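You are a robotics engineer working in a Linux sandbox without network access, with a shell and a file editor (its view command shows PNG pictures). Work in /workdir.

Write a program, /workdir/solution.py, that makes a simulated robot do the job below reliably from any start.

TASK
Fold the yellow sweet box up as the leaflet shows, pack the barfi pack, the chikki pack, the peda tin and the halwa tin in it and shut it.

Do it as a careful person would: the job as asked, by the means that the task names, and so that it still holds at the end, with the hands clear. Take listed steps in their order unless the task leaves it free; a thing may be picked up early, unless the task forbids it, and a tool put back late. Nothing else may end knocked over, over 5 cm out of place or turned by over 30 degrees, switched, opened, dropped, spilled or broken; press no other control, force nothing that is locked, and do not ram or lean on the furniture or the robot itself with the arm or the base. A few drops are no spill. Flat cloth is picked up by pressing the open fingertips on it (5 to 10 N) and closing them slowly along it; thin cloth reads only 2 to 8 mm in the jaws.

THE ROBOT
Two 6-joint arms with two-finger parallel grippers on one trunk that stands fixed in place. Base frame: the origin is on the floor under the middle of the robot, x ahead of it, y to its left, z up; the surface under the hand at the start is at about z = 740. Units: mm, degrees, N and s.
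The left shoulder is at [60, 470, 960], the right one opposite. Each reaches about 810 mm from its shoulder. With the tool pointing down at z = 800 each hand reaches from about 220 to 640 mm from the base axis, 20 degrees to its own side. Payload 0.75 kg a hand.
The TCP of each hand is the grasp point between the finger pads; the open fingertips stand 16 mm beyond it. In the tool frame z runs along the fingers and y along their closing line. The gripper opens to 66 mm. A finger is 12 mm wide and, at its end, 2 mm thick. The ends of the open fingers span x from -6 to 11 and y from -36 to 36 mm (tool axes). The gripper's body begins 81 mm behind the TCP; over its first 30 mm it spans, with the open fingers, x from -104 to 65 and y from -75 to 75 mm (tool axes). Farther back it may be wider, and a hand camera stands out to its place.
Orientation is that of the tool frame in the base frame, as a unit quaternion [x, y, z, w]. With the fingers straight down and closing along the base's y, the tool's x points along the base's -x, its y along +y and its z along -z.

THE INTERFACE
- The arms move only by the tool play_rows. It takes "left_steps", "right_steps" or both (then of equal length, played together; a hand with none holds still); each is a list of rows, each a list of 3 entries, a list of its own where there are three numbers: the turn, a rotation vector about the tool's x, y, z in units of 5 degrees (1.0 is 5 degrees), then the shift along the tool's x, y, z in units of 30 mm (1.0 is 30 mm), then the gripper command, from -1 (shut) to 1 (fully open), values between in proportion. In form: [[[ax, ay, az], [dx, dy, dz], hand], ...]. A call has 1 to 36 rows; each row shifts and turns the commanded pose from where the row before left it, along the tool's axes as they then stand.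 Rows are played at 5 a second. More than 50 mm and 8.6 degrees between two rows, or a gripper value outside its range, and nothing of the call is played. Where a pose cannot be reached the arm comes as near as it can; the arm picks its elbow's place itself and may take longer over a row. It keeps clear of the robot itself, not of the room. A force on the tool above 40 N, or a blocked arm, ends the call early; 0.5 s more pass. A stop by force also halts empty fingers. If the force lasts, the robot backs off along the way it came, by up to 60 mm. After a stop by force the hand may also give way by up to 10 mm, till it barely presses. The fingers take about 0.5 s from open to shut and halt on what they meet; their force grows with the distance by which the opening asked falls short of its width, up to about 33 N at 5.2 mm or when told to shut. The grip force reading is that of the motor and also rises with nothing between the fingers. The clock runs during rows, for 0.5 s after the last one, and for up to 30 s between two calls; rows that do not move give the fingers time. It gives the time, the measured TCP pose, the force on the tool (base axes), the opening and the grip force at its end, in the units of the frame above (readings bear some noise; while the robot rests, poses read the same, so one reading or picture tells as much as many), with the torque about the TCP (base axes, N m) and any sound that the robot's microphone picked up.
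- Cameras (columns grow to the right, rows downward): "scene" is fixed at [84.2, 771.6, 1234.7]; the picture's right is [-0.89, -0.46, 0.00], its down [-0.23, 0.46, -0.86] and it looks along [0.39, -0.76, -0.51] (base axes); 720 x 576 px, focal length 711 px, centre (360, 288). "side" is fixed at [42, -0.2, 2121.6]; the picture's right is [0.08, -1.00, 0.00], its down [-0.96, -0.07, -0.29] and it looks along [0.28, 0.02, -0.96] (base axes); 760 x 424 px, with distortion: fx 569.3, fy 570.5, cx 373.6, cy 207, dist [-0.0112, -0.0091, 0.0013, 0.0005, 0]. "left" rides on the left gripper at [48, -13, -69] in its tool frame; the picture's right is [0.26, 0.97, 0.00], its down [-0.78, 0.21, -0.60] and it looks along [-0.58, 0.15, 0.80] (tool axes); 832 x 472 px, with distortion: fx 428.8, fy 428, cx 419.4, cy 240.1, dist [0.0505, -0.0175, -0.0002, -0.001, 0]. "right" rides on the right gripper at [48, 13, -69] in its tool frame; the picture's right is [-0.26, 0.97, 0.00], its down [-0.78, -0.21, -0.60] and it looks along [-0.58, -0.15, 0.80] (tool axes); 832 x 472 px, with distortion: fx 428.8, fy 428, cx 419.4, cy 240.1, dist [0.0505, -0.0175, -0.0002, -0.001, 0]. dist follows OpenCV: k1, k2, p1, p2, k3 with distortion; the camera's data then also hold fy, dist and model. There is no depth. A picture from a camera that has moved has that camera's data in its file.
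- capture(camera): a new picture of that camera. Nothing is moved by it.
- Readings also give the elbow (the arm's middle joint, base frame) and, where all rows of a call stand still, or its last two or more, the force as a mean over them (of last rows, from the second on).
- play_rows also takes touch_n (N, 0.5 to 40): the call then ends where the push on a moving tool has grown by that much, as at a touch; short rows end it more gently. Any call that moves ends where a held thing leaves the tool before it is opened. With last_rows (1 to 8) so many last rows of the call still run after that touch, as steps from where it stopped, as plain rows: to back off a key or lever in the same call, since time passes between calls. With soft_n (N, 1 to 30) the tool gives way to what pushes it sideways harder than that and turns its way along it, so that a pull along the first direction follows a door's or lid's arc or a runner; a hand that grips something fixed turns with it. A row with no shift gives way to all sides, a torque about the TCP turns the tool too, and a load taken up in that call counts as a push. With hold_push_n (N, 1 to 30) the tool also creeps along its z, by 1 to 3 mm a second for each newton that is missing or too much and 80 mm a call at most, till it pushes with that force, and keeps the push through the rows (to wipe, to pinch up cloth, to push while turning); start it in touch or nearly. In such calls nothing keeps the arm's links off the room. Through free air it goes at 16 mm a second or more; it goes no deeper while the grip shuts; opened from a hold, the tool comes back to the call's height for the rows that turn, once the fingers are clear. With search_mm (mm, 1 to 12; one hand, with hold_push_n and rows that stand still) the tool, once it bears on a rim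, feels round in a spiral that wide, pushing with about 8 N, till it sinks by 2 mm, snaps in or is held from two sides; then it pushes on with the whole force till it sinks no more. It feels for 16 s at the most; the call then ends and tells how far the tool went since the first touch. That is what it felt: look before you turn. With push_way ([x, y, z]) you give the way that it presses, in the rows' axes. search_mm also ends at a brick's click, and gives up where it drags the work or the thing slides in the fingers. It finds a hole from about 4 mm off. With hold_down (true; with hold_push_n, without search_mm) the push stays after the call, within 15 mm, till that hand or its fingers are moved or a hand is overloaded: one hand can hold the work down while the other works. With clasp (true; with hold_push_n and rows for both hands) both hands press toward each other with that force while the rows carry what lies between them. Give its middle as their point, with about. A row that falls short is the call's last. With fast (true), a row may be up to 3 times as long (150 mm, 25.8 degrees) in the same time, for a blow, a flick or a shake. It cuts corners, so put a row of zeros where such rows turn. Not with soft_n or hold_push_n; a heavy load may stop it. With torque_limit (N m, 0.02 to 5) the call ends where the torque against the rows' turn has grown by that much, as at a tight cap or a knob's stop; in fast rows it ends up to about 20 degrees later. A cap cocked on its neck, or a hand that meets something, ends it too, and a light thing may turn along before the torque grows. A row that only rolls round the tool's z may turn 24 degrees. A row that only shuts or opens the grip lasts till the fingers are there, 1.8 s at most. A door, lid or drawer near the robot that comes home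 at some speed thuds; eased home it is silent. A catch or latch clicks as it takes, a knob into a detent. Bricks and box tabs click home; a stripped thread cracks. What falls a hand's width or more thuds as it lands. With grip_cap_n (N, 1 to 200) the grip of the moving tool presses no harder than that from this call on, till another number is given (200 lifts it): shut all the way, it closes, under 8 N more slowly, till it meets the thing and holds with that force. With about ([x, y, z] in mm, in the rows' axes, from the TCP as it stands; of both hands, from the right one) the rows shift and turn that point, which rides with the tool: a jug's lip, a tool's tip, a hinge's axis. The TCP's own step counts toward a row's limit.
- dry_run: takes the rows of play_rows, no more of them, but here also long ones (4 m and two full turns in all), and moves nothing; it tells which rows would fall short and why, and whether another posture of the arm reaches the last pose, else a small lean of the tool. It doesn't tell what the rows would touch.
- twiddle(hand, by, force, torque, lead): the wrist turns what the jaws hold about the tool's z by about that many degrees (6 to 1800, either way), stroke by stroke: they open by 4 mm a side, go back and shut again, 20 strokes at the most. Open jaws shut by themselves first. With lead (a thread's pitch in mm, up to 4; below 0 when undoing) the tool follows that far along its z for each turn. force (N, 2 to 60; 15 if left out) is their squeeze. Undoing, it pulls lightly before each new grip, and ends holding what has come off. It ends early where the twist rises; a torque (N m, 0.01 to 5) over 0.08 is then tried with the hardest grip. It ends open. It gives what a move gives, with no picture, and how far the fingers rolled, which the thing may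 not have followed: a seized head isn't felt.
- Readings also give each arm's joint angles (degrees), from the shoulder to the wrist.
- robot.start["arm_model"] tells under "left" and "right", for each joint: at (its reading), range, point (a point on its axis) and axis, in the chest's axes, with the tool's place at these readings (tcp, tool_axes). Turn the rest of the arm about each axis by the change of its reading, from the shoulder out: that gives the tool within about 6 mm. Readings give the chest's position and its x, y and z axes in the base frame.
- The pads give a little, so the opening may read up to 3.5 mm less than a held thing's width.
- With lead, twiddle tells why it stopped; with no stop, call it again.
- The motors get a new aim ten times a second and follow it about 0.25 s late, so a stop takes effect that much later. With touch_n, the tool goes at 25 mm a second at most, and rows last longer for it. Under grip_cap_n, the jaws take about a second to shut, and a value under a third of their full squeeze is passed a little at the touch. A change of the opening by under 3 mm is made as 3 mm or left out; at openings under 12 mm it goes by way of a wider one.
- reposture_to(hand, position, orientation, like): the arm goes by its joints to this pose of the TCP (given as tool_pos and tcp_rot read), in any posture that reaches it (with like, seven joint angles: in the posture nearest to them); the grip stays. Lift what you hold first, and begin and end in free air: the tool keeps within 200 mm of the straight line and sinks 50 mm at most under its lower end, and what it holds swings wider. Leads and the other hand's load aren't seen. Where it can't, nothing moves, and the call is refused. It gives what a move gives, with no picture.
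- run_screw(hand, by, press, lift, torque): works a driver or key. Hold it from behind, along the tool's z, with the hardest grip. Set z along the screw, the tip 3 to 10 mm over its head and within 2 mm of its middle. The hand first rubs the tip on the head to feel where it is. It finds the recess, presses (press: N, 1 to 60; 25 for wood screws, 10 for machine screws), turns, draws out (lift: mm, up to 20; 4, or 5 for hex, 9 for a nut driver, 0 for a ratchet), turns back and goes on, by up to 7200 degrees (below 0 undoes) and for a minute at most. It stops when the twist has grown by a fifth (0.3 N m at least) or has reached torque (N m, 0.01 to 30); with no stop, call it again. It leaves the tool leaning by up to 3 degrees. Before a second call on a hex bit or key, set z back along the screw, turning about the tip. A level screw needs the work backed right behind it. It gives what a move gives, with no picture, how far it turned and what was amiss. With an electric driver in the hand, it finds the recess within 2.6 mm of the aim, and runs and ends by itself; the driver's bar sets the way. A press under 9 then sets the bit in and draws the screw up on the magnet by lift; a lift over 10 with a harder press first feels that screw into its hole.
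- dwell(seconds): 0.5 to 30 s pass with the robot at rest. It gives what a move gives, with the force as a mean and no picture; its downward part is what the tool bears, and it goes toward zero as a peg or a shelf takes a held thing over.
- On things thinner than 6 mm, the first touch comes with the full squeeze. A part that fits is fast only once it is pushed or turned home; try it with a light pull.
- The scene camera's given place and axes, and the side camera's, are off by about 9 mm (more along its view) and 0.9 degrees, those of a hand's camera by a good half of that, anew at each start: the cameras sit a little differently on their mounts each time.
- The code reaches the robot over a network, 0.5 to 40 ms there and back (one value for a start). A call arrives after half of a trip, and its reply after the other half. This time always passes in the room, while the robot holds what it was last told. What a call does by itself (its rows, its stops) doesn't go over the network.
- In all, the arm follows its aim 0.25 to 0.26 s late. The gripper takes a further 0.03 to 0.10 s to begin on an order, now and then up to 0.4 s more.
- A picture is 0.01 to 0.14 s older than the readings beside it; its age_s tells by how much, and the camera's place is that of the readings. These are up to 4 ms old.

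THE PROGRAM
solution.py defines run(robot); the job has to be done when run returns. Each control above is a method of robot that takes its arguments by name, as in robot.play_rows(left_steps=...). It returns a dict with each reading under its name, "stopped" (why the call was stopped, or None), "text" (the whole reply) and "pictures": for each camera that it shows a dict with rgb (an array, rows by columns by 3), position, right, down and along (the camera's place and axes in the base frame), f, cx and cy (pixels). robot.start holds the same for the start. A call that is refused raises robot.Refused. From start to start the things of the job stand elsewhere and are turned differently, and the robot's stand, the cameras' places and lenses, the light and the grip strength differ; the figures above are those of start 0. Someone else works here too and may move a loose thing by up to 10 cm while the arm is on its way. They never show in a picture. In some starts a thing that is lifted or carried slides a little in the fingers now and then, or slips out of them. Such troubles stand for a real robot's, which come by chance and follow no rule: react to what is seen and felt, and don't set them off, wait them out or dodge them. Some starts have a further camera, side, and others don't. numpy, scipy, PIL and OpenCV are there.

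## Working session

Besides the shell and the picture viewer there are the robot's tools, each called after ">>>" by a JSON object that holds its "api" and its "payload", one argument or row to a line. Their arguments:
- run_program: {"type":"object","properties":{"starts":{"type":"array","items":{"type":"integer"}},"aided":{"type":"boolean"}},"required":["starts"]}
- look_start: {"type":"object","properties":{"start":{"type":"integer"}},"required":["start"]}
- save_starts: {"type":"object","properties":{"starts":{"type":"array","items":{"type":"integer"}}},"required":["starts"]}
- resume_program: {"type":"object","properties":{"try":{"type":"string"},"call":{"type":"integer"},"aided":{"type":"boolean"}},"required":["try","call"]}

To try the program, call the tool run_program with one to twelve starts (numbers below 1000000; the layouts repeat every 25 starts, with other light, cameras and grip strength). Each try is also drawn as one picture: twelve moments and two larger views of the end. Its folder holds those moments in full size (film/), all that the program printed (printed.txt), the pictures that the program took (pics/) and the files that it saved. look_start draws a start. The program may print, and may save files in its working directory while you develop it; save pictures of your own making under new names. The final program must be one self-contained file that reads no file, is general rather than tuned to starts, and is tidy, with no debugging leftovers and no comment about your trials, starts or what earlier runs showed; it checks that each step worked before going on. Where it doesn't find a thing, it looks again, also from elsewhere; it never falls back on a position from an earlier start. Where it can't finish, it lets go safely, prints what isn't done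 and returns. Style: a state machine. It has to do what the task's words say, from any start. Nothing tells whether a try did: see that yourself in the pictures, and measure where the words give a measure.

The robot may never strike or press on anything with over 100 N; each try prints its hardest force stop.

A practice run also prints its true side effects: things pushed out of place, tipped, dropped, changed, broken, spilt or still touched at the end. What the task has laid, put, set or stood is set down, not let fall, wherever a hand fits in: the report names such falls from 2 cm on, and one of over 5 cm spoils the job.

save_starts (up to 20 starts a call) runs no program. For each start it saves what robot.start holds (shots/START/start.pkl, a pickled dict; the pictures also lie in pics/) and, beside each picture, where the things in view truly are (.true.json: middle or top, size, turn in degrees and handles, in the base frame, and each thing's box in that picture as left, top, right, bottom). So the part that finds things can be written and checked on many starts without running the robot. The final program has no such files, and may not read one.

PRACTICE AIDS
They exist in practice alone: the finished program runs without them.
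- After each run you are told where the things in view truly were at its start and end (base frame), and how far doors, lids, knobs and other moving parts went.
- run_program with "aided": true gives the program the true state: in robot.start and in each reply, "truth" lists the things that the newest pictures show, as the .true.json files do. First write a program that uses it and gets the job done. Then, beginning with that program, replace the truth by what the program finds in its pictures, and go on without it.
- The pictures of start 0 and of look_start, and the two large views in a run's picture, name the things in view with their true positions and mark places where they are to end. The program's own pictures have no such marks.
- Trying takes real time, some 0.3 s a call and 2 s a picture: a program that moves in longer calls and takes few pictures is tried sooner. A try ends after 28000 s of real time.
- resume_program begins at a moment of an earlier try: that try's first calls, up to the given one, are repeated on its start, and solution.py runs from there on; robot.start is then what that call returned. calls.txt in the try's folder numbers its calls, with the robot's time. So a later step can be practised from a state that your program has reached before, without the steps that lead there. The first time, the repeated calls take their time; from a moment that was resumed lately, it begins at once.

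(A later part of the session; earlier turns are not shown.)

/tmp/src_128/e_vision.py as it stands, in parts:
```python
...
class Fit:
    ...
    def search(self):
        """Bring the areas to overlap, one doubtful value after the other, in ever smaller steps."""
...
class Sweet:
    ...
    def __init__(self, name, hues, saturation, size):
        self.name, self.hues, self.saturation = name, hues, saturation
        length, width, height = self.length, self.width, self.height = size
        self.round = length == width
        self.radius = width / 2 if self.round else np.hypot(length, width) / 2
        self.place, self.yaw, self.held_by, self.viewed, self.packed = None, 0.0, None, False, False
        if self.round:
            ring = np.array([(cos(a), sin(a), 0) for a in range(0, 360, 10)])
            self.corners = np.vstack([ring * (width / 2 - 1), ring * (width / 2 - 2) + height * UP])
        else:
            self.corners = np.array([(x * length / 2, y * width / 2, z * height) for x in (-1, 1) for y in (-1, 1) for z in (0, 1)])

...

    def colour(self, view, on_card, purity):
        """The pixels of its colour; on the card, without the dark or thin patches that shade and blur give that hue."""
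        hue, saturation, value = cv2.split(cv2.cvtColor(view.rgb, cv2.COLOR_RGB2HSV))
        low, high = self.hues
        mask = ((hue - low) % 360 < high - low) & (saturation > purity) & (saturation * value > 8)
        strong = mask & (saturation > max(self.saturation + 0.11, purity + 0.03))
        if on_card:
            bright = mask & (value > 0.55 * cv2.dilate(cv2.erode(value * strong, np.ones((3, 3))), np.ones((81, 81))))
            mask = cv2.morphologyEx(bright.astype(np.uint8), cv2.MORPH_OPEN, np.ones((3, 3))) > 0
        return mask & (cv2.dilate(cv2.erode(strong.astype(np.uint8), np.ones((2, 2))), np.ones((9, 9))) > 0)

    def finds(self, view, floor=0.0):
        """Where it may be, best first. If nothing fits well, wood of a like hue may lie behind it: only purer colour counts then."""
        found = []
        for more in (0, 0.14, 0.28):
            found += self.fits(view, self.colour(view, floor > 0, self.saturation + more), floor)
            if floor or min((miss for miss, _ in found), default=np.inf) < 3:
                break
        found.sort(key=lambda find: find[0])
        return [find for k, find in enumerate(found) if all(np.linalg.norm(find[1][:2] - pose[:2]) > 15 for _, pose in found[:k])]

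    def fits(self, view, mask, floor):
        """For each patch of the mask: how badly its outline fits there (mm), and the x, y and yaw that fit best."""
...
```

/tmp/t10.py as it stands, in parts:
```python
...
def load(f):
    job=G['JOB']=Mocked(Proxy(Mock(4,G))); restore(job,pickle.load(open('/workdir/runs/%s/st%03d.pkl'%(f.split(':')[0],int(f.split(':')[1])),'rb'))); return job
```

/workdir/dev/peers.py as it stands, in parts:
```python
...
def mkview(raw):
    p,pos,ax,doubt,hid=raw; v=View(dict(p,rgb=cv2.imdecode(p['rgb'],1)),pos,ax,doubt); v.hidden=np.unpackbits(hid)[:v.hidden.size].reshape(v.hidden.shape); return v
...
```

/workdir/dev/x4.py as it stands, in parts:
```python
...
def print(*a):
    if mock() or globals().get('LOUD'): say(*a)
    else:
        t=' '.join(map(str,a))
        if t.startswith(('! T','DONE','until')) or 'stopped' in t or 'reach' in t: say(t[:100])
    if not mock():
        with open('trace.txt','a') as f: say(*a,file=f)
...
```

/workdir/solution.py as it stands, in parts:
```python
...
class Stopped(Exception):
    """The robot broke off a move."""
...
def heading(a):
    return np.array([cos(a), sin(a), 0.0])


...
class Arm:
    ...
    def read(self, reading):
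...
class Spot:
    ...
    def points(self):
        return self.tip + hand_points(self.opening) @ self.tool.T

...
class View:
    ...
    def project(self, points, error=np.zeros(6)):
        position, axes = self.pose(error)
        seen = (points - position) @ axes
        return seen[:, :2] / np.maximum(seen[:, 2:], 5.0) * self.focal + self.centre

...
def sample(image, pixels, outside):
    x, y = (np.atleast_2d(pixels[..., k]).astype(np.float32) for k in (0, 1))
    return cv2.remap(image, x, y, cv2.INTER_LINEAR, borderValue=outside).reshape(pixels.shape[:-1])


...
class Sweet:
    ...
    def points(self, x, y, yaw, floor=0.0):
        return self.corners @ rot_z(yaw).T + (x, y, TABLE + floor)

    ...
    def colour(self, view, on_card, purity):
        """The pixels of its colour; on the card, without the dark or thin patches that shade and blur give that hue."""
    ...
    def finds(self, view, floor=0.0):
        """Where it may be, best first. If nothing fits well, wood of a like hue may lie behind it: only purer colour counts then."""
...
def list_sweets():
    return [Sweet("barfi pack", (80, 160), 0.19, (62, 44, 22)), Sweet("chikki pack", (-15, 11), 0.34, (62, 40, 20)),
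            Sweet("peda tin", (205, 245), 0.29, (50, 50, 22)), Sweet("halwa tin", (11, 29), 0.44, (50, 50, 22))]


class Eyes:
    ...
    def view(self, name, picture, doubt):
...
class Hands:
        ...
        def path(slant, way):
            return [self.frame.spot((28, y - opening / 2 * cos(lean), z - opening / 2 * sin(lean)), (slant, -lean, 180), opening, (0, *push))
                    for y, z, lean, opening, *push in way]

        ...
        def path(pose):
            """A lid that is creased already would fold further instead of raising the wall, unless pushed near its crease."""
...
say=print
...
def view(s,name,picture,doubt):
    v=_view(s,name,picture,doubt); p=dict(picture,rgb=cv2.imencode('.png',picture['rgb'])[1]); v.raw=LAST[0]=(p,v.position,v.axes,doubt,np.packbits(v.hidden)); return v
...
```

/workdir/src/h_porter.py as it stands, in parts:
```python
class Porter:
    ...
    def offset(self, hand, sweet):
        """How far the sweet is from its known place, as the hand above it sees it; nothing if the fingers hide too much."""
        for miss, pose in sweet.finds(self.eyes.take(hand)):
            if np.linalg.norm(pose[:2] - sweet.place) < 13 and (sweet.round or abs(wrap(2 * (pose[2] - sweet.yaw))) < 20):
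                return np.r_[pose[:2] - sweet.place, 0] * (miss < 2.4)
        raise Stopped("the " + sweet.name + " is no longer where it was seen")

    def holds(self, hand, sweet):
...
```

```bash
cd /workdir; grep -v '!call' runs/138_start112/trace.txt | grep -E 'peer|above|==|stopped' | tail -30; echo; grep -v '!call' runs/138_start113/trace.txt | tail -50; ls runs/138_start112 | grep peer | tr '\n' ' '; cat dev/peers.py
```

```text
118 above halwa 0.5:[0.2 1.2] -10
128 peer halwa [365. 350.] 0.8:[363. 350.  -1.] 44.8:[207. 350.  -3.] e [-2.5 -2.1]  z 11.0 t 0
222 == fold_ears t=546
295 == roll_front t=746
329 == fold_wings t=818
520 == raise_lid t=1296
544 == pack t=1364
547 peer barfi [ 503. -296.] 0.4:[ 504. -296.   14.] e [-3.3  2. ] 0 z 11.0 t 0
552 above barfi 4.7:[77.9 -0.3] -1
553 stopped: the barfi pack is no longer where it was seen
565 peer barfi [ 504. -296.] 4.3:[ 598. -297.   14.] e [-1.4  1.9] 1 z 11.0 t 0
569 peer barfi [ 598. -297.] 0.6:[ 595. -298.   13.] e [-3.7  0.8] 0 z 11.0 t 0
574 above barfi
575 stopped: the barfi pack is no longer where it was seen
587 peer barfi [ 595. -298.] 0.5:[ 596. -297.   13.] e [-3.   1.9] 0 z 11.0 t 0
592 above barfi
593 stopped: the barfi pack is no longer where it was seen
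605 peer barfi [ 596. -297.] 0.6:[ 596. -298.  193.] e [-3.1  1.1] 0 z 11.0 t 0
610 above barfi
611 stopped: the barfi pack is no longer where it was seen
623 peer barfi [ 596. -298.] 0.5:[ 596. -297.   13.] e [-3.  2.] 0 z 11.0 t 0
628 above barfi 13.8:[-3.5 -5.6] -15
629 stopped: the barfi pack is no longer where it was seen
641 peer barfi [ 596. -297.] 0.4:[ 596. -298.   13.] e [-3.   1.5] 0 z 11.0 t 0
646 above barfi
647 stopped: the barfi pack is no longer where it was seen
659 peer barfi [ 596. -298.] 0.6:[ 596. -298.   13.] e [-3.1  1. ] 0 z 11.0 t 0
664 above barfi
665 stopped: the barfi pack is no longer where it was seen
677 peer barfi [ 596. -298.] 0.6:[ 596. -298.   13.] e [-3.2  1.2] 0 z 11.0 t 0

196 look 0.92 [398 32 5] e-2.6,1.8,-0.0 to=12(1) in=3(16) fs=84(84) ffe=-5(-5) fbe=-6(-5) ns=94(94) nfe=-42(-40) nbe=-40(-40)
212 look 0.93 [397 33 6] e-3.0,2.6,-0.2 fs=95(94) ffe=-41(-40) fbe=-41(-40)
212 == fold_ears t=531
228 look 0.94 [399 30 8] e-3.2,2.0,-0.1 fs=89(88) ffe=91(88) fbe=-32(-32)
238 look 0.91 [397 28 5] e-2.4,2.1,0.0
253 look 0.94 [399 26 4] e-2.9,2.0,0.5 ffe=81(88) ns=88(87) nfe=80(89) nbe=-37(-37)
268 look 0.94 [402 29 5] e-3.3,2.0,0.3 ffe=84(88) nfe=90(89) nbe=73(87)
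284 look 0.92 [403 30 4] e-3.2,2.0,-0.1 ffe=88(88) fbe=81(88) nbe=83(87)
284 == roll_front t=727
305 seat >> heard: click, click
318 look 0.99 [407 27 4] e-3.4,0.8,-0.0 fr=89(89) to=87(91) in=90(88) ffe=84(90) fbe=84(88) nfe=84(90)
318 == fold_wings t=802
328 look 0.98 [401 59 1] e-3.1,0.7,-0.5 to=90(89) ffe=90(90) nfe=90(90)
342 look 0.99 [401 58 1] e-3.2,0.4,-0.5 nw=28(29)
356 look 0.99 [400 59 1] e-2.6,1.0,-0.1 fbe=76(88) fw=4(5)
370 look 0.98 [400 60 0] e-2.8,1.7,0.1 fbe=85(88) fw=29(30)
384 look 0.97 [400 60 0] e-2.9,1.0,0.2 fl=3(4) fbe=72(88)
398 look 0.97 [400 60 0] e-2.8,0.9,0.2 fl=26(29) fbe=85(88)
437 look 0.97 [403 59 -2] e-2.8,1.9,-0.4 fl=57(59) fbe=91(88) fw=85(85) nw=94(94)
456 look 0.97 [403 59 -2] e-2.8,1.4,-0.4 fbe=85(88) fw=94(94)
456 == raise_lid t=1146
466 look 0.98 [369 -13 1] e-3.1,1.6,-0.1 to=90(86) fbe=72(88)
480 look 0.97 [368 -12 1] e-2.7,1.9,-0.3 ba=33(31) fbe=101(88) nbe=79(87)
480 == pack t=1215
483 peer barfi [ 347. -483.] 0.6:[ 347. -483.   25.] e [-1.2  2.7] 0 z 11.0 t 0
488 above barfi 2.2:[0.4 0.5] -0
501 look 0.97 [369 -12 1] e-2.5,1.8,-0.3 fs=86(90) fbe=113(88) nbe=83(87)
505 peer barfi [403.   4.] 1.4:[401.   3.   1.] e [-3.1  2.5] 0 z 14.0 t 0
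508 peer chikk [ 395. -365.] 0.5:[ 394. -365.    7.] e [-0.9  2.9] 0 z 10.0 t 0
514 above chikk 2.2:[0.2 0.1] -0
527 look 0.98 [369 -12 1] e-2.0,2.1,-0.3 fbe=88(88) nbe=75(87)
530 peer chikk [332.   4.] 1.4:[329.   3.   0.] e [-2.8  2.3] 0 z 13.0 t 0
534 peer peda  [388. 307.] 0.2:[388. 306.   2.] e [-1.5  1.4]  z 11.0 t 0
539 above peda  1.0:[-2.4  1.2] -24
553 look 0.97 [372 -13 1] e-2.7,1.4,-0.3 fbe=103(88) nbe=83(87)
557 peer peda  [399. -49.]
562 peer peda  [372. -13.]
564 peer peda  [340. 360.]
566 peer peda  [520. 360.]
569 peer peda  [680. 360.]
571 peer peda  [ 340. -360.]
573 peer peda  [ 520. -360.]
575 peer peda  [ 680. -360.]
578 peer peda  [340. 150.]
580 peer peda  [520. 150.]
583 peer peda  [680. 150.]
585 peer peda  [ 340. -150.]
587 peer peda  [ 520. -150.]
589 peer peda  [ 680. -150.]
! TROUBLE could not find the peda tin
peer072.pkl peer074.pkl peer076.pkl peer078.pkl peer081.pkl peer083.pkl peer085.pkl peer090.pkl peer092.pkl peer094.pkl peer097.pkl peer099.pkl peer101.pkl peer103.pkl peer106.pkl peer108.pkl peer115.pkl peer118.pkl peer128.pkl peer547.pkl peer552.pkl peer565.pkl peer569.pkl peer574.pkl peer587.pkl peer592.pkl peer605.pkl peer610.pkl peer623.pkl peer628.pkl peer641.pkl peer646.pkl peer659.pkl peer664.pkl peer677.pkl import sys,pickle,glob
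sys.path.insert(0,'/workdir')
from solution import *
def mkview(raw):
    p,pos,ax,doubt,hid=raw; v=View(dict(p,rgb=cv2.imdecode(p['rgb'],1)),pos,ax,doubt); v.hidden=np.unpackbits(hid)[:v.hidden.size].reshape(v.hidden.shape); return v
if __name__=='__main__':
  for f in sorted(sum((glob.glob(a) for a in sys.argv[1:]),[])):
    d=pickle.load(open(f,'rb')); v=mkview(d['view']); w=[w for w in list_sweets() if w.name==d['name']][0]; t=d['T'].get(w.name)
    if not t: continue
    fl=3.0*(t['centre'][2]-740>w.height/2+1.5)
    a=sorted(w.fits(v,w.colour(v,fl>0,w.saturation),fl),key=lambda x:x[0]); b=w.finds(v,fl)
    if not a or a[0][0]>=3: say(f[5:],w.name[:5],*['%.1f:%s'%(m,x[:2]-t['centre'][:2]) for m,x in a[:1]],'->',*['%.1f:%s'%(m,x[:2]-t['centre'][:2]) for m,x in b[:2]])
```

```bash
cd /workdir; cat > /tmp/pv.py <<'E'
import sys,pickle
sys.path.insert(0,'/workdir'); sys.path.insert(0,'/workdir/dev')
from solution import *
from peers import mkview
tiles=[]
for f in sys.argv[1:]:
    d=pickle.load(open(f,'rb')); v=mkview(d['view']); w=[w for w in list_sweets() if w.name==d['name']][0]; t=d['T'].get(w.name)
    fl=3.0*(t['centre'][2]-740>w.height/2+1.5)
    im=v.rgb.clip(0,255).astype(np.uint8); m=w.colour(v,fl>0,w.saturation)
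    o=im.copy(); o[v.hidden>0]//=2; o[m]=(255,0,255)
    P=v.project(w.points(*t['centre'][:2],t['yaw'],fl)).astype(np.int32); cv2.polylines(o,[cv2.convexHull(P)],True,(0,255,255),1)
    tiles.append(np.hstack([im,o])); say(f,w.finds(v,fl))
cv2.imwrite('/workdir/v/pv.png',cv2.resize(np.vstack(tiles),None,fx=0.8,fy=0.8,interpolation=cv2.INTER_AREA)[:,:,::-1])
E
python /tmp/pv.py runs/138_start112/peer574.pkl runs/138_start112/peer628.pkl runs/138_start113/peer557.pkl runs/138_start113/peer562.pkl
```

```text
runs/138_start112/peer574.pkl []
runs/138_start112/peer628.pkl [(np.float64(13.784795212074647), array([ 592.5, -302.5,   -2.2]))]
runs/138_start113/peer557.pkl []
runs/138_start113/peer562.pkl []
```

View /workdir/v/pv.png

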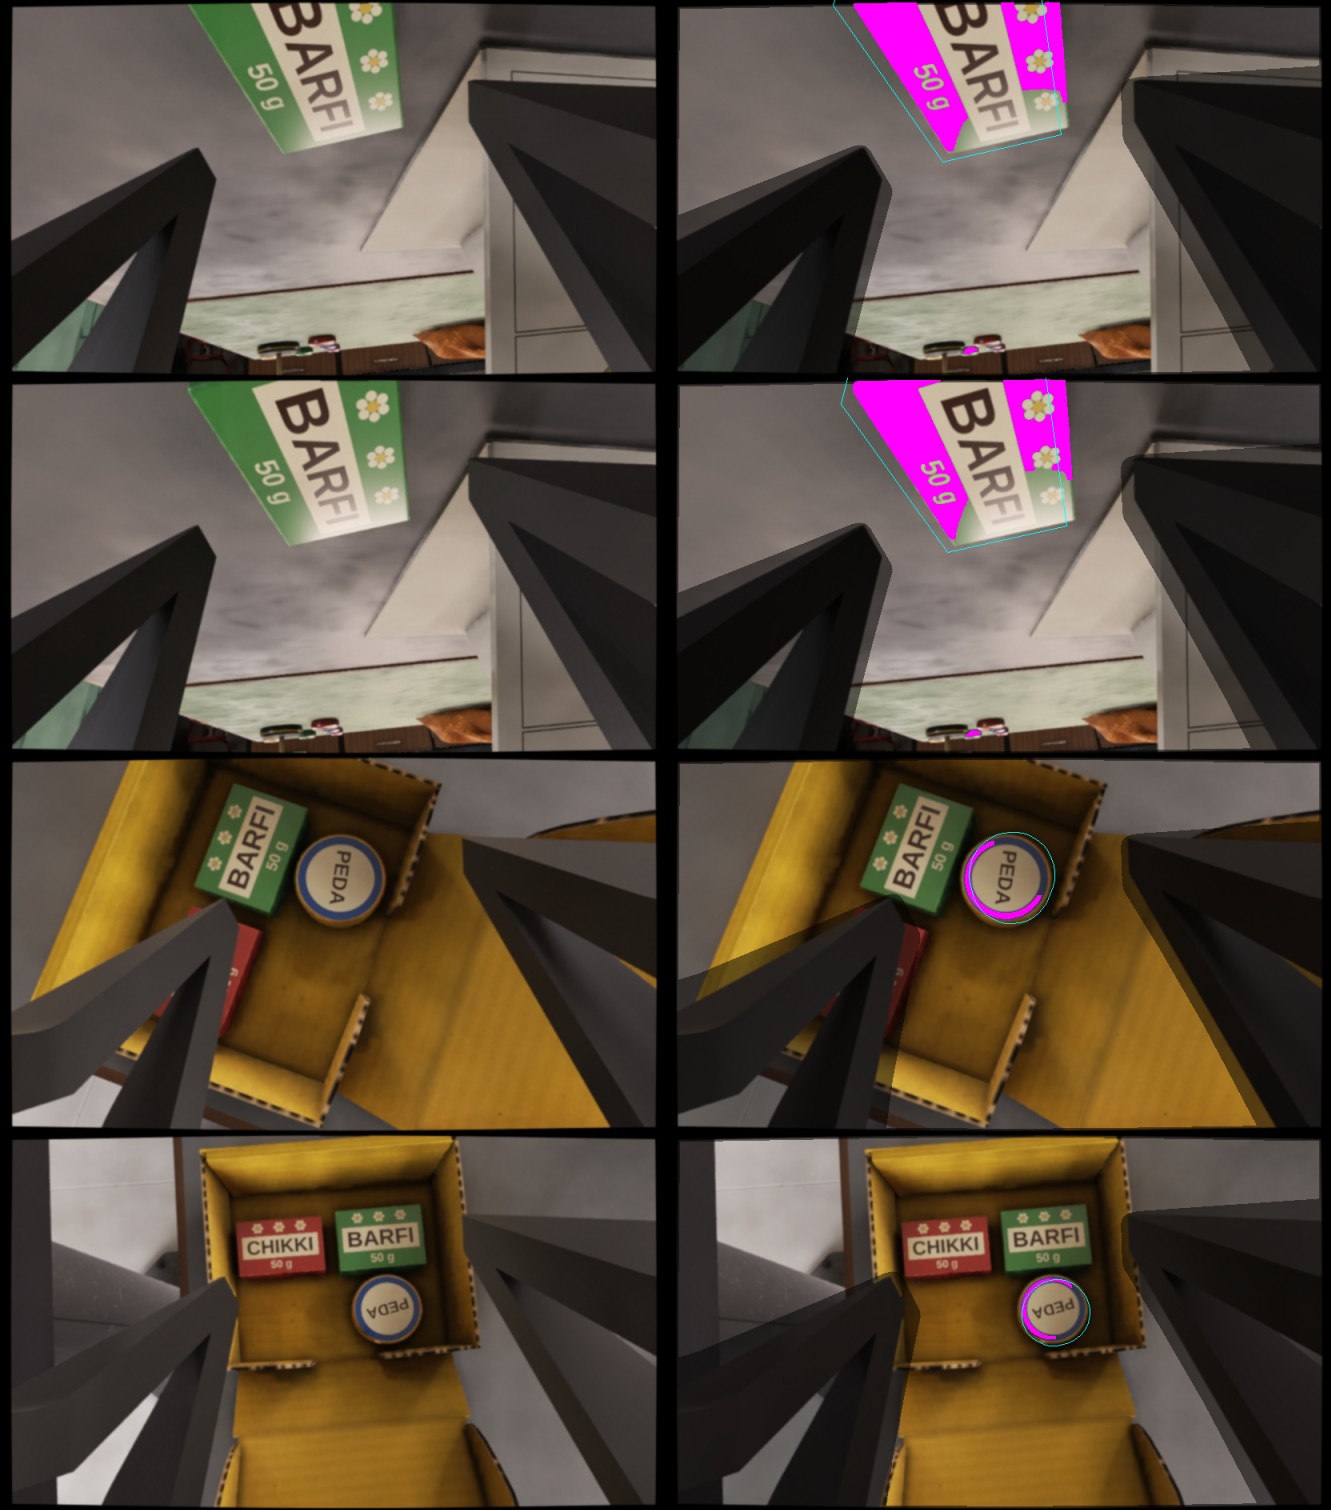

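```bash
cd /workdir; ls runs/*/peer*.pkl | wc -l; cat > /tmp/idx.py <<'E'
# index of saved close-ups: kind (peer/above), sweet, truth
import sys,pickle,glob,re,os
out=[]
for tr in sorted(glob.glob('/workdir/runs/*/trace.txt')):
    d=os.path.dirname(tr)
    for l in open(tr):
        m=re.match(r'(\d+) (peer|above) (\w+)',l)
        if m and os.path.exists('%s/peer%03d.pkl'%(d,int(m[1]))):
            out.append(('%s/peer%03d.pkl'%(d,int(m[1])),m[2],m[3],l.strip()))
pickle.dump(out,open('/tmp/idx.pkl','wb'))
from collections import Counter
print(len(out),Counter((o[1],o[2]) for o in out))
for o in out:
    if o[1]=='above':
        m=re.search(r'above \w+\s+([\d.]+):\[\s*(\S+)\s+([-\d.]+)\s*\] (\S+)',o[3])
        if not m or float(m[1])>4 or abs(float(m[2]))+abs(float(m[3]))>9: print(o[0][14:],o[3][:80])
E
python /tmp/idx.py | tail -80
```

```text
1055
965 Counter({('peer', 'peda'): 223, ('peer', 'halwa'): 181, ('peer', 'barfi'): 174, ('peer', 'chikk'): 158, ('above', 'halwa'): 64, ('above', 'peda'): 62, ('above', 'barfi'): 56, ('above', 'chikk'): 47})
083_start0/peer515.pkl 515 above peda  3.5:[ -0.7 -11.5] 8
083_start2/peer495.pkl 495 above barfi
083_start2/peer566.pkl 566 above chikk 5.7:[-4.9  1. ] 1
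084_start13/peer547.pkl 547 above halwa 3.0:[10.4  0.3] -77 6.4:[ 16.2 122.7] -18
084_start6/peer087.pkl 87 above peda
084_start8/peer492.pkl 492 above chikk 0.6:[16.1 31.2] 3
084_start8/peer535.pkl 535 above peda  3.7:[9.6 5.5] 4
092_start11/peer555.pkl 555 above halwa
092_start11/peer571.pkl 571 above halwa 4.7:[-1.7 -2. ] 76
118_start10/peer560.pkl 560 above halwa 1.9:[-54.9  11.4] -89
118_start14/peer545.pkl 545 above peda
118_start15/peer528.pkl 528 above peda  5.7:[21.1 57.8] 53
118_start9/peer089.pkl 89 above peda
127_start23/peer088.pkl 88 above peda  2.4:[7.9 2.3] -59
127_start23/peer533.pkl 533 above peda  2.7:[-3.5  9.3] 42
128_start102/peer462.pkl 462 above barfi 1.6:[52.4  2. ] -4
132_start100/peer444.pkl 444 above barfi 6.9:[-51.8  43.3] 2
132_start106/peer088.pkl 88 above halwa 1.4:[53.9 18.3] -2
132_start107/peer576.pkl 576 above peda  2.1:[-2.6  6.7] -62
132_start108/peer523.pkl 523 above peda  3.1:[6.6 4.3] 5
138_start112/peer552.pkl 552 above barfi 4.7:[77.9 -0.3] -1
138_start112/peer574.pkl 574 above barfi
138_start112/peer592.pkl 592 above barfi
138_start112/peer610.pkl 610 above barfi
138_start112/peer628.pkl 628 above barfi 13.8:[-3.5 -5.6] -15
138_start112/peer646.pkl 646 above barfi
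138_start112/peer664.pkl 664 above barfi
```

```bash
cd /workdir; cat > /tmp/inb.py <<'E'
import sys,pickle
sys.path.insert(0,'/workdir'); sys.path.insert(0,'/workdir/dev')
from solution import *
from peers import mkview
I=pickle.load(open('/tmp/idx.pkl','rb')); seen=set()
for f,kind,name,l in I:
    if kind!='peer' or name!='peda': continue
    d=pickle.load(open(f,'rb')); t=d['T'].get(d['name'])
    if not t or t['centre'][2]-740<12.5: continue
    st=f.split('_start')[1].split('/')[0]
    if st in seen: continue
    v=mkview(d['view']); w=[w for w in list_sweets() if w.name==d['name']][0]
    c=v.project(np.array([t['centre']]))[0]
    if not(0<c[0]<832 and 0<c[1]<472): continue
    seen.add(st)
    hsv=cv2.cvtColor(v.rgb,cv2.COLOR_RGB2HSV)
    F=w.finds(v,3.0); xy=F[0][1][:2] if F else np.array(t['centre'][:2])
    # along each ray the bluest pixel
    S=[]
    for a in range(0,360,15):
        P=v.project(np.array([[*(xy+r*heading(a)[:2]),765] for r in np.arange(13,28,0.5)]))
        rgb=np.stack([sample(v.rgb[...,k].copy(),P,0) for k in range(3)],-1); k=np.argmax((rgb[:,2]-rgb[:,0])/(rgb.max(1)+1))
        S.append([sample(hsv[...,j].copy(),P[k:k+1],0)[0] for j in range(3)])
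    S=np.array(S); say(f[14:],'miss',F and round(F[0][0],1),'h',np.percentile(S[:,0],[5,50,95]).round(),'s',(100*np.percentile(S[:,1],[5,50,95])).round(),'v',np.percentile(S[:,2],[5,50,95]).round())
E
python /tmp/inb.py
```

```text
073_start1/peer614.pkl miss 1.5 h [224. 226. 228.] s [43. 52. 57.] v [ 98. 147. 162.]
083_start0/peer567.pkl miss 1.6 h [220. 220. 221.] s [60. 65. 69.] v [83. 92. 98.]
083_start13/peer523.pkl miss 1.6 h [222. 223. 225.] s [44. 53. 62.] v [59. 78. 99.]
083_start2/peer610.pkl miss 1.5 h [221. 221. 222.] s [58. 64. 68.] v [ 90. 110. 126.]
083_start7/peer522.pkl miss 1.6 h [221. 223. 223.] s [56. 62. 66.] v [ 81.  92. 105.]
084_start3/peer609.pkl miss 1.4 h [222. 223. 224.] s [58. 66. 70.] v [ 82.  96. 107.]
084_start5/peer646.pkl miss 1.4 h [221. 223. 224.] s [60. 64. 68.] v [ 81.  92. 109.]
084_start6/peer546.pkl miss 1.4 h [220. 221. 222.] s [68. 72. 76.] v [ 83.  89. 100.]
084_start8/peer552.pkl miss 1.2 h [221. 221. 222.] s [55. 60. 65.] v [73. 83. 94.]
092_start11/peer545.pkl miss 1.6 h [219. 220. 221.] s [61. 66. 71.] v [ 80. 105. 121.]
092_start12/peer588.pkl miss 1.5 h [220. 221. 222.] s [57. 60. 63.] v [115. 122. 134.]
092_start17/peer569.pkl miss 1.3 h [221. 222. 224.] s [44. 58. 61.] v [ 67. 106. 114.]
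118_start10/peer550.pkl miss 1.7 h [221. 222. 224.] s [52. 62. 67.] v [ 68. 108. 125.]
118_start14/peer581.pkl miss 1.1 h [220. 220. 221.] s [72. 75. 76.] v [ 85.  91. 105.]
118_start15/peer570.pkl miss 1.5 h [220. 221. 222.] s [63. 68. 71.] v [67. 73. 80.]
118_start16/peer655.pkl miss 1.4 h [222. 222. 222.] s [63. 68. 71.] v [117. 126. 140.]
118_start18/peer504.pkl miss 1.4 h [222. 223. 225.] s [52. 62. 65.] v [ 81.  95. 110.]
118_start9/peer526.pkl miss 1.7 h [217. 221. 229.] s [23. 57. 67.] v [ 44.  93. 113.]
127_start19/peer597.pkl miss 2.2 h [223. 224. 226.] s [39. 46. 55.] v [ 64.  83. 101.]
127_start20/peer543.pkl miss 1.6 h [222. 223. 223.] s [57. 61. 67.] v [ 82.  90. 104.]
127_start21/peer500.pkl miss 1.4 h [221. 222. 223.] s [60. 64. 67.] v [127. 136. 159.]
127_start22/peer479.pkl miss 1.4 h [221. 223. 224.] s [48. 56. 60.] v [ 61.  95. 104.]
127_start23/peer550.pkl miss 1.3 h [219. 220. 222.] s [53. 60. 66.] v [ 91.  99. 110.]
127_start24/peer520.pkl miss 1.6 h [221. 222. 223.] s [47. 57. 61.] v [ 99. 112. 129.]
128_start101/peer543.pkl miss 1.5 h [221. 223. 226.] s [44. 58. 64.] v [49. 73. 94.]
128_start102/peer571.pkl miss 1.8 h [221. 222. 222.] s [63. 65. 70.] v [104. 113. 128.]
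128_start105/peer574.pkl miss 1.4 h [221. 221. 223.] s [63. 66. 70.] v [77. 84. 92.]
132_start103/peer513.pkl miss 1.4 h [222. 223. 223.] s [55. 62. 67.] v [ 84.  96. 101.]
132_start104/peer524.pkl miss 1.6 h [221. 222. 223.] s [59. 63. 68.] v [ 85.  97. 115.]
132_start106/peer586.pkl miss 1.9 h [216. 220. 222.] s [27. 65. 73.] v [ 48. 124. 156.]
132_start107/peer593.pkl miss 2.0 h [ 54. 222. 240.] s [15. 47. 69.] v [27. 63. 97.]
132_start108/peer540.pkl miss 1.5 h [220. 222. 223.] s [49. 63. 69.] v [ 64. 103. 131.]
135_start100/peer554.pkl miss 1.4 h [221. 222. 223.] s [60. 63. 65.] v [ 94.  99. 106.]
138_start109/peer491.pkl miss 1.4 h [221. 222. 223.] s [65. 69. 72.] v [ 99. 116. 133.]
138_start110/peer597.pkl miss 1.7 h [221. 221. 222.] s [50. 57. 62.] v [ 68.  86. 103.]
138_start111/peer543.pkl miss 1.7 h [221. 222. 223.] s [57. 65. 70.] v [46. 64. 78.]
138_start113/peer557.pkl miss [] h [223. 226. 228.] s [34. 40. 53.] v [63. 76. 99.]
138_start114/peer575.pkl miss 1.3 h [223. 224. 225.] s [53. 57. 63.] v [ 98. 104. 129.]
```

```bash
cd /workdir; rm -rf /tmp/src_138; cp -r src /tmp/src_138; python - <<'E'
import re
def sub(f,a,b):
    s=open(f).read(); assert s.count(a)==1,(f,a,s.count(a)); open(f,'w').write(s.replace(a,b))
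sub('src/e_vision.py','''    def colour(self, view, on_card, purity):
        """The pixels of its colour; on the card, without the dark or thin patches that shade and blur give that hue."""
        hue, saturation, value = cv2.split(cv2.cvtColor(view.rgb, cv2.COLOR_RGB2HSV))
        low, high = self.hues
        mask = ((hue - low) % 360 < high - low) & (saturation > purity) & (saturation * value > 8)
        strong = mask & (saturation > max(self.saturation + 0.11, purity + 0.03))
''','''    def colour(self, view, on_card, purities):
        """The pixels of its colour; on the card, without the dark or thin patches that shade and blur give that hue."""
        hue, saturation, value = cv2.split(cv2.cvtColor(view.rgb, cv2.COLOR_RGB2HSV))
        low, high = self.hues
        mask = ((hue - low) % 360 < high - low) & (saturation > self.saturation + purities[0]) & (saturation * value > 8)
        strong = mask & (saturation > self.saturation + purities[1])
''')
sub('src/e_vision.py','''        """Where it may be, best first. If nothing fits well, wood of a like hue may lie behind it: only purer colour counts then."""
        found = []
        for more in (0, 0.14, 0.28):
            found += self.fits(view, self.colour(view, floor > 0, self.saturation + more), floor)
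            if floor or min((miss for miss, _ in found), default=np.inf) < 3:
                break
''','''        """Where it may be, best first. If nothing fits well, it tries paler colour, for shade and glare,
        and then purer colour, for wood of a like hue behind it."""
        found = []
        for purities in ((0, 0.11), (-0.08, -0.02), (0.14, 0.17), (0.28, 0.31)):
            found += self.fits(view, self.colour(view, floor > 0, purities), floor)
            if min((miss for miss, _ in found), default=np.inf) < 3:
                break
''')
sub('src/e_vision.py','''        self.place, self.yaw, self.held_by, self.viewed, self.packed = None, 0.0, None, False, False
''','''        self.place, self.yaw, self.held_by, self.viewed, self.packed = None, 0.0, None, False, False
        self.missed_at = np.zeros(2)        # where a hand that came to take it last failed to see it
''')
sub('src/h_porter.py','''        """How far the sweet is from its known place, as the hand above it sees it; nothing if the fingers hide too much."""
''','''        """How far the sweet is from its known place, as the hand above it sees it; nothing if too little of it shows from here."""
''')
sub('src/h_porter.py','''        raise Stopped("the " + sweet.name + " is no longer where it was seen")
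''','''        if np.linalg.norm(sweet.place - sweet.missed_at) < 6:      # it has been found at this very place again since
            return np.zeros(3)
        sweet.missed_at = sweet.place
        raise Stopped("the " + sweet.name + " is no longer where it was seen")
''')
E
sh dev/mk.sh "STRICT=0"; cat > /tmp/bench.py <<'E'
import sys,pickle,re
sys.path.insert(0,'/workdir'); sys.path.insert(0,'/workdir/dev')
from solution import *
from peers import mkview
I=pickle.load(open('/tmp/idx.pkl','rb')); part=int(sys.argv[1]); out=[]
for f,kind,name,l in I[part::2]:
    if kind!='peer': continue
    d=pickle.load(open(f,'rb')); t=d['T'].get(d['name'])
    if not t: continue
    m=re.search(r'\[\s*([-\d.]+)\s+([-\d.]+)\s*\]',l); place=np.array([float(m[1]),float(m[2])])
    w=[w for w in list_sweets() if w.name==d['name']][0]; fl=3.0*(t['centre'][2]-740>w.height/2+1.5)
    off=np.linalg.norm(place-t['centre'][:2])
    v=mkview(d['view']); F=w.finds(v,fl if off<90 else 0)
    e=np.linalg.norm(F[0][1][:2]-t['centre'][:2]) if F else 999
    out.append((f[14:],name,fl,off,F[0][0] if F else 99,e))
pickle.dump(out,open('/tmp/bench%d.pkl'%part,'wb'))
E
time (python /tmp/bench.py 0 & python /tmp/bench.py 1; wait); python - <<'E'
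import pickle,numpy as np
O=sorted(pickle.load(open('/tmp/bench0.pkl','rb'))+pickle.load(open('/tmp/bench1.pkl','rb')))
for n in ('barfi','chikk','peda','halwa'):
    for fl in (0,3):
        M=np.array([o[4:] for o in O if o[1]==n and o[2]==fl and o[3]<25]); print(n,fl,len(M),np.percentile(M[:,0],[50,90,100]).round(1),np.percentile(M[:,1],[50,90,100]).round(1))
for o in O:
    if (o[3]<25 and (o[4]>(4 if o[2] else 2.5) or o[5]>7)) or (o[3]>=25 and o[4]<9 and o[5]>15): print(*[round(float(x),1) if not isinstance(x,str) else x for x in o])
E
```

```text
barfi 0 115 [0.5 0.7 0.9] [ 3.4  5.9 11.1]
barfi 3 39 [1.6 1.8 3.4] [4.  7.5 8. ]
chikk 0 103 [0.5 0.7 0.9] [ 3.5  6.7 12.6]
chikk 3 39 [1.4 1.6 1.6] [3.3 6.6 7.7]
peda 0 139 [0.4 0.6 1.1] [ 4.2  9.2 11.5]
peda 3 40 [1.5 1.8 2.2] [3.7 7.2 8.5]
halwa 0 127 [0.8 1.2 2.3] [ 4.5  8.7 10.2]
halwa 3 38 [0.8 1.  1.2] [4.2 7.4 8.4]
073_start0/peer072.pkl peda 0.0 5.8 0.5 9.1
073_start0/peer074.pkl halwa 0.0 8.5 0.5 7.7
083_start0/peer072.pkl peda 0.0 6.7 0.4 9.3
083_start0/peer074.pkl halwa 0.0 9.5 0.5 8.5
083_start0/peer481.pkl peda 0.0 9.2 0.4 9.0
083_start0/peer495.pkl peda 0.0 8.6 0.4 7.8
083_start0/peer510.pkl peda 0.0 7.6 0.5 8.7
083_start0/peer525.pkl peda 0.0 8.5 0.4 8.4
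083_start0/peer545.pkl peda 0.0 8.2 0.4 7.6
083_start0/peer572.pkl halwa 0.0 8.9 0.5 8.1
083_start0/peer593.pkl halwa 3.0 5.1 1.1 7.8
084_start6/peer075.pkl peda 0.0 12.8 0.4 9.3
084_start6/peer077.pkl halwa 0.0 9.9 0.4 9.8
084_start6/peer084.pkl peda 0.0 9.5 0.5 9.7
084_start6/peer097.pkl peda 0.0 8.5 0.6 8.5
084_start6/peer110.pkl peda 0.0 6.4 0.7 9.3
084_start6/peer117.pkl halwa 0.0 9.5 0.4 9.1
084_start6/peer130.pkl halwa 0.0 9.4 0.4 9.9
084_start6/peer496.pkl barfi 3.0 8.9 1.3 7.4
084_start6/peer523.pkl peda 0.0 9.5 0.5 10.2
084_start6/peer551.pkl halwa 0.0 10.2 0.6 10.2
084_start8/peer072.pkl barfi 0.0 10.0 0.4 7.6
084_start8/peer074.pkl chikk 0.0 10.2 0.5 9.3
084_start8/peer076.pkl peda 0.0 10.0 0.4 10.9
084_start8/peer089.pkl halwa 0.0 9.9 0.6 9.6
084_start8/peer462.pkl barfi 0.0 8.0 0.4 7.5
084_start8/peer483.pkl barfi 3.0 7.1 1.6 7.7
084_start8/peer487.pkl chikk 0.0 9.2 0.6 9.0
084_start8/peer506.pkl chikk 0.0 9.2 0.5 9.0
084_start8/peer529.pkl peda 0.0 10.8 0.4 11.5
084_start8/peer552.pkl peda 3.0 3.2 1.2 7.4
084_start8/peer557.pkl halwa 0.0 9.2 1.0 9.1
092_start10/peer111.pkl halwa 0.0 211.2 4.4 302.3
092_start10/peer121.pkl halwa 0.0 306.3 3.7 387.8
092_start11/peer077.pkl halwa 0.0 13.0 0.3 7.5
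092_start12/peer097.pkl chikk 0.0 827.6 3.6 1015.8
092_start14/peer074.pkl peda 0.0 16.6 0.3 7.9
118_start14/peer074.pkl peda 0.0 16.6 0.3 7.7
118_start14/peer512.pkl barfi 3.0 6.1 1.4 7.1
118_start14/peer536.pkl chikk 3.0 2.2 1.3 7.5
118_start14/peer607.pkl halwa 3.0 8.0 0.7 8.4
118_start15/peer073.pkl peda 0.0 12.8 0.3 7.4
118_start15/peer075.pkl halwa 0.0 10.6 0.8 8.4
118_start15/peer082.pkl peda 0.0 7.1 0.3 7.4
118_start15/peer095.pkl peda 0.0 6.1 0.4 7.9
118_start15/peer522.pkl peda 0.0 8.0 0.6 9.3
118_start15/peer548.pkl peda 0.0 9.1 0.6 9.1
118_start15/peer575.pkl halwa 0.0 8.0 0.8 8.7
118_start18/peer072.pkl chikk 0.0 17.0 0.4 7.3
127_start20/peer548.pkl halwa 0.0 7.6 0.6 8.3
127_start21/peer069.pkl barfi 0.0 11.3 0.5 11.1
127_start21/peer071.pkl chikk 0.0 12.0 0.6 11.6
127_start21/peer429.pkl barfi 0.0 11.4 0.6 11.0
127_start21/peer450.pkl barfi 3.0 9.4 1.3 8.0
127_start21/peer454.pkl chikk 0.0 11.4 0.5 12.6
127_start21/peer500.pkl peda 3.0 12.1 1.4 7.9
127_start23/peer075.pkl peda 0.0 10.3 0.6 10.1
127_start23/peer077.pkl halwa 0.0 10.0 0.9 9.0
127_start23/peer085.pkl peda 0.0 10.0 0.6 9.5
127_start23/peer098.pkl peda 0.0 13.9 0.2 9.9
127_start23/peer104.pkl halwa 0.0 8.6 0.9 9.2
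127_start23/peer117.pkl halwa 0.0 10.8 0.8 10.1
127_start23/peer500.pkl barfi 3.0 6.7 2.2 7.6
127_start23/peer527.pkl peda 0.0 10.0 1.1 10.5
127_start23/peer550.pkl peda 3.0 8.9 1.3 7.7
127_start23/peer555.pkl halwa 0.0 10.0 1.2 9.2
132_start100/peer082.pkl peda 0.0 6.0 0.4 7.3
132_start100/peer084.pkl halwa 0.0 13.2 0.6 7.5
132_start100/peer507.pkl chikk 3.0 5.1 1.6 7.0
132_start100/peer510.pkl peda 0.0 7.0 0.4 7.3
132_start100/peer524.pkl peda 0.0 89.4 7.3 25.7
132_start100/peer541.pkl peda 0.0 89.4 7.2 25.1
132_start100/peer558.pkl peda 0.0 87.3 7.3 25.7
132_start100/peer575.pkl peda 0.0 89.3 7.3 25.7
132_start100/peer592.pkl peda 0.0 89.3 7.4 25.1
132_start100/peer609.pkl peda 0.0 88.4 7.3 26.3
132_start100/peer626.pkl peda 0.0 89.4 7.3 25.8
132_start106/peer076.pkl peda 0.0 16.6 0.2 8.7
132_start106/peer078.pkl halwa 0.0 12.2 0.3 8.4
132_start106/peer085.pkl halwa 0.0 8.2 0.4 8.2
132_start106/peer104.pkl halwa 0.0 13.4 0.2 8.8
132_start106/peer117.pkl halwa 0.0 5.7 0.2 8.8
132_start106/peer563.pkl peda 0.0 8.2 0.3 8.4
132_start106/peer586.pkl peda 3.0 2.2 1.9 8.5
132_start106/peer591.pkl halwa 0.0 9.2 0.2 8.5
132_start106/peer611.pkl halwa 3.0 4.2 1.2 7.3
132_start108/peer072.pkl chikk 0.0 8.9 0.8 7.4
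132_start108/peer074.pkl peda 0.0 10.0 1.0 10.1
132_start108/peer077.pkl halwa 0.0 7.6 0.4 9.2
132_start108/peer517.pkl peda 0.0 10.4 0.6 9.6
132_start108/peer545.pkl halwa 0.0 8.9 0.6 8.6
135_start100/peer510.pkl peda 0.0 7.0 0.4 7.8
135_start100/peer531.pkl peda 0.0 6.0 0.4 7.1
135_start100/peer559.pkl halwa 0.0 7.3 0.9 7.6
135_start100/peer580.pkl halwa 3.0 7.1 0.9 7.6
138_start112/peer097.pkl chikk 0.0 826.2 4.2 1088.1
138_start114/peer073.pkl chikk 0.0 6.0 0.5 7.4
138_start114/peer075.pkl peda 0.0 7.8 0.3 7.7
138_start114/peer086.pkl peda 0.0 7.8 0.3 7.4
138_start114/peer523.pkl barfi 3.0 12.5 1.6 7.7
138_start114/peer548.pkl chikk 3.0 6.7 1.4 7.7
138_start114/peer575.pkl peda 3.0 7.0 1.3 7.1
138_start114/peer601.pkl halwa 3.0 5.4 0.7 7.6
real	0m26.965s
user	0m52.169s
sys	0m0.639s
```

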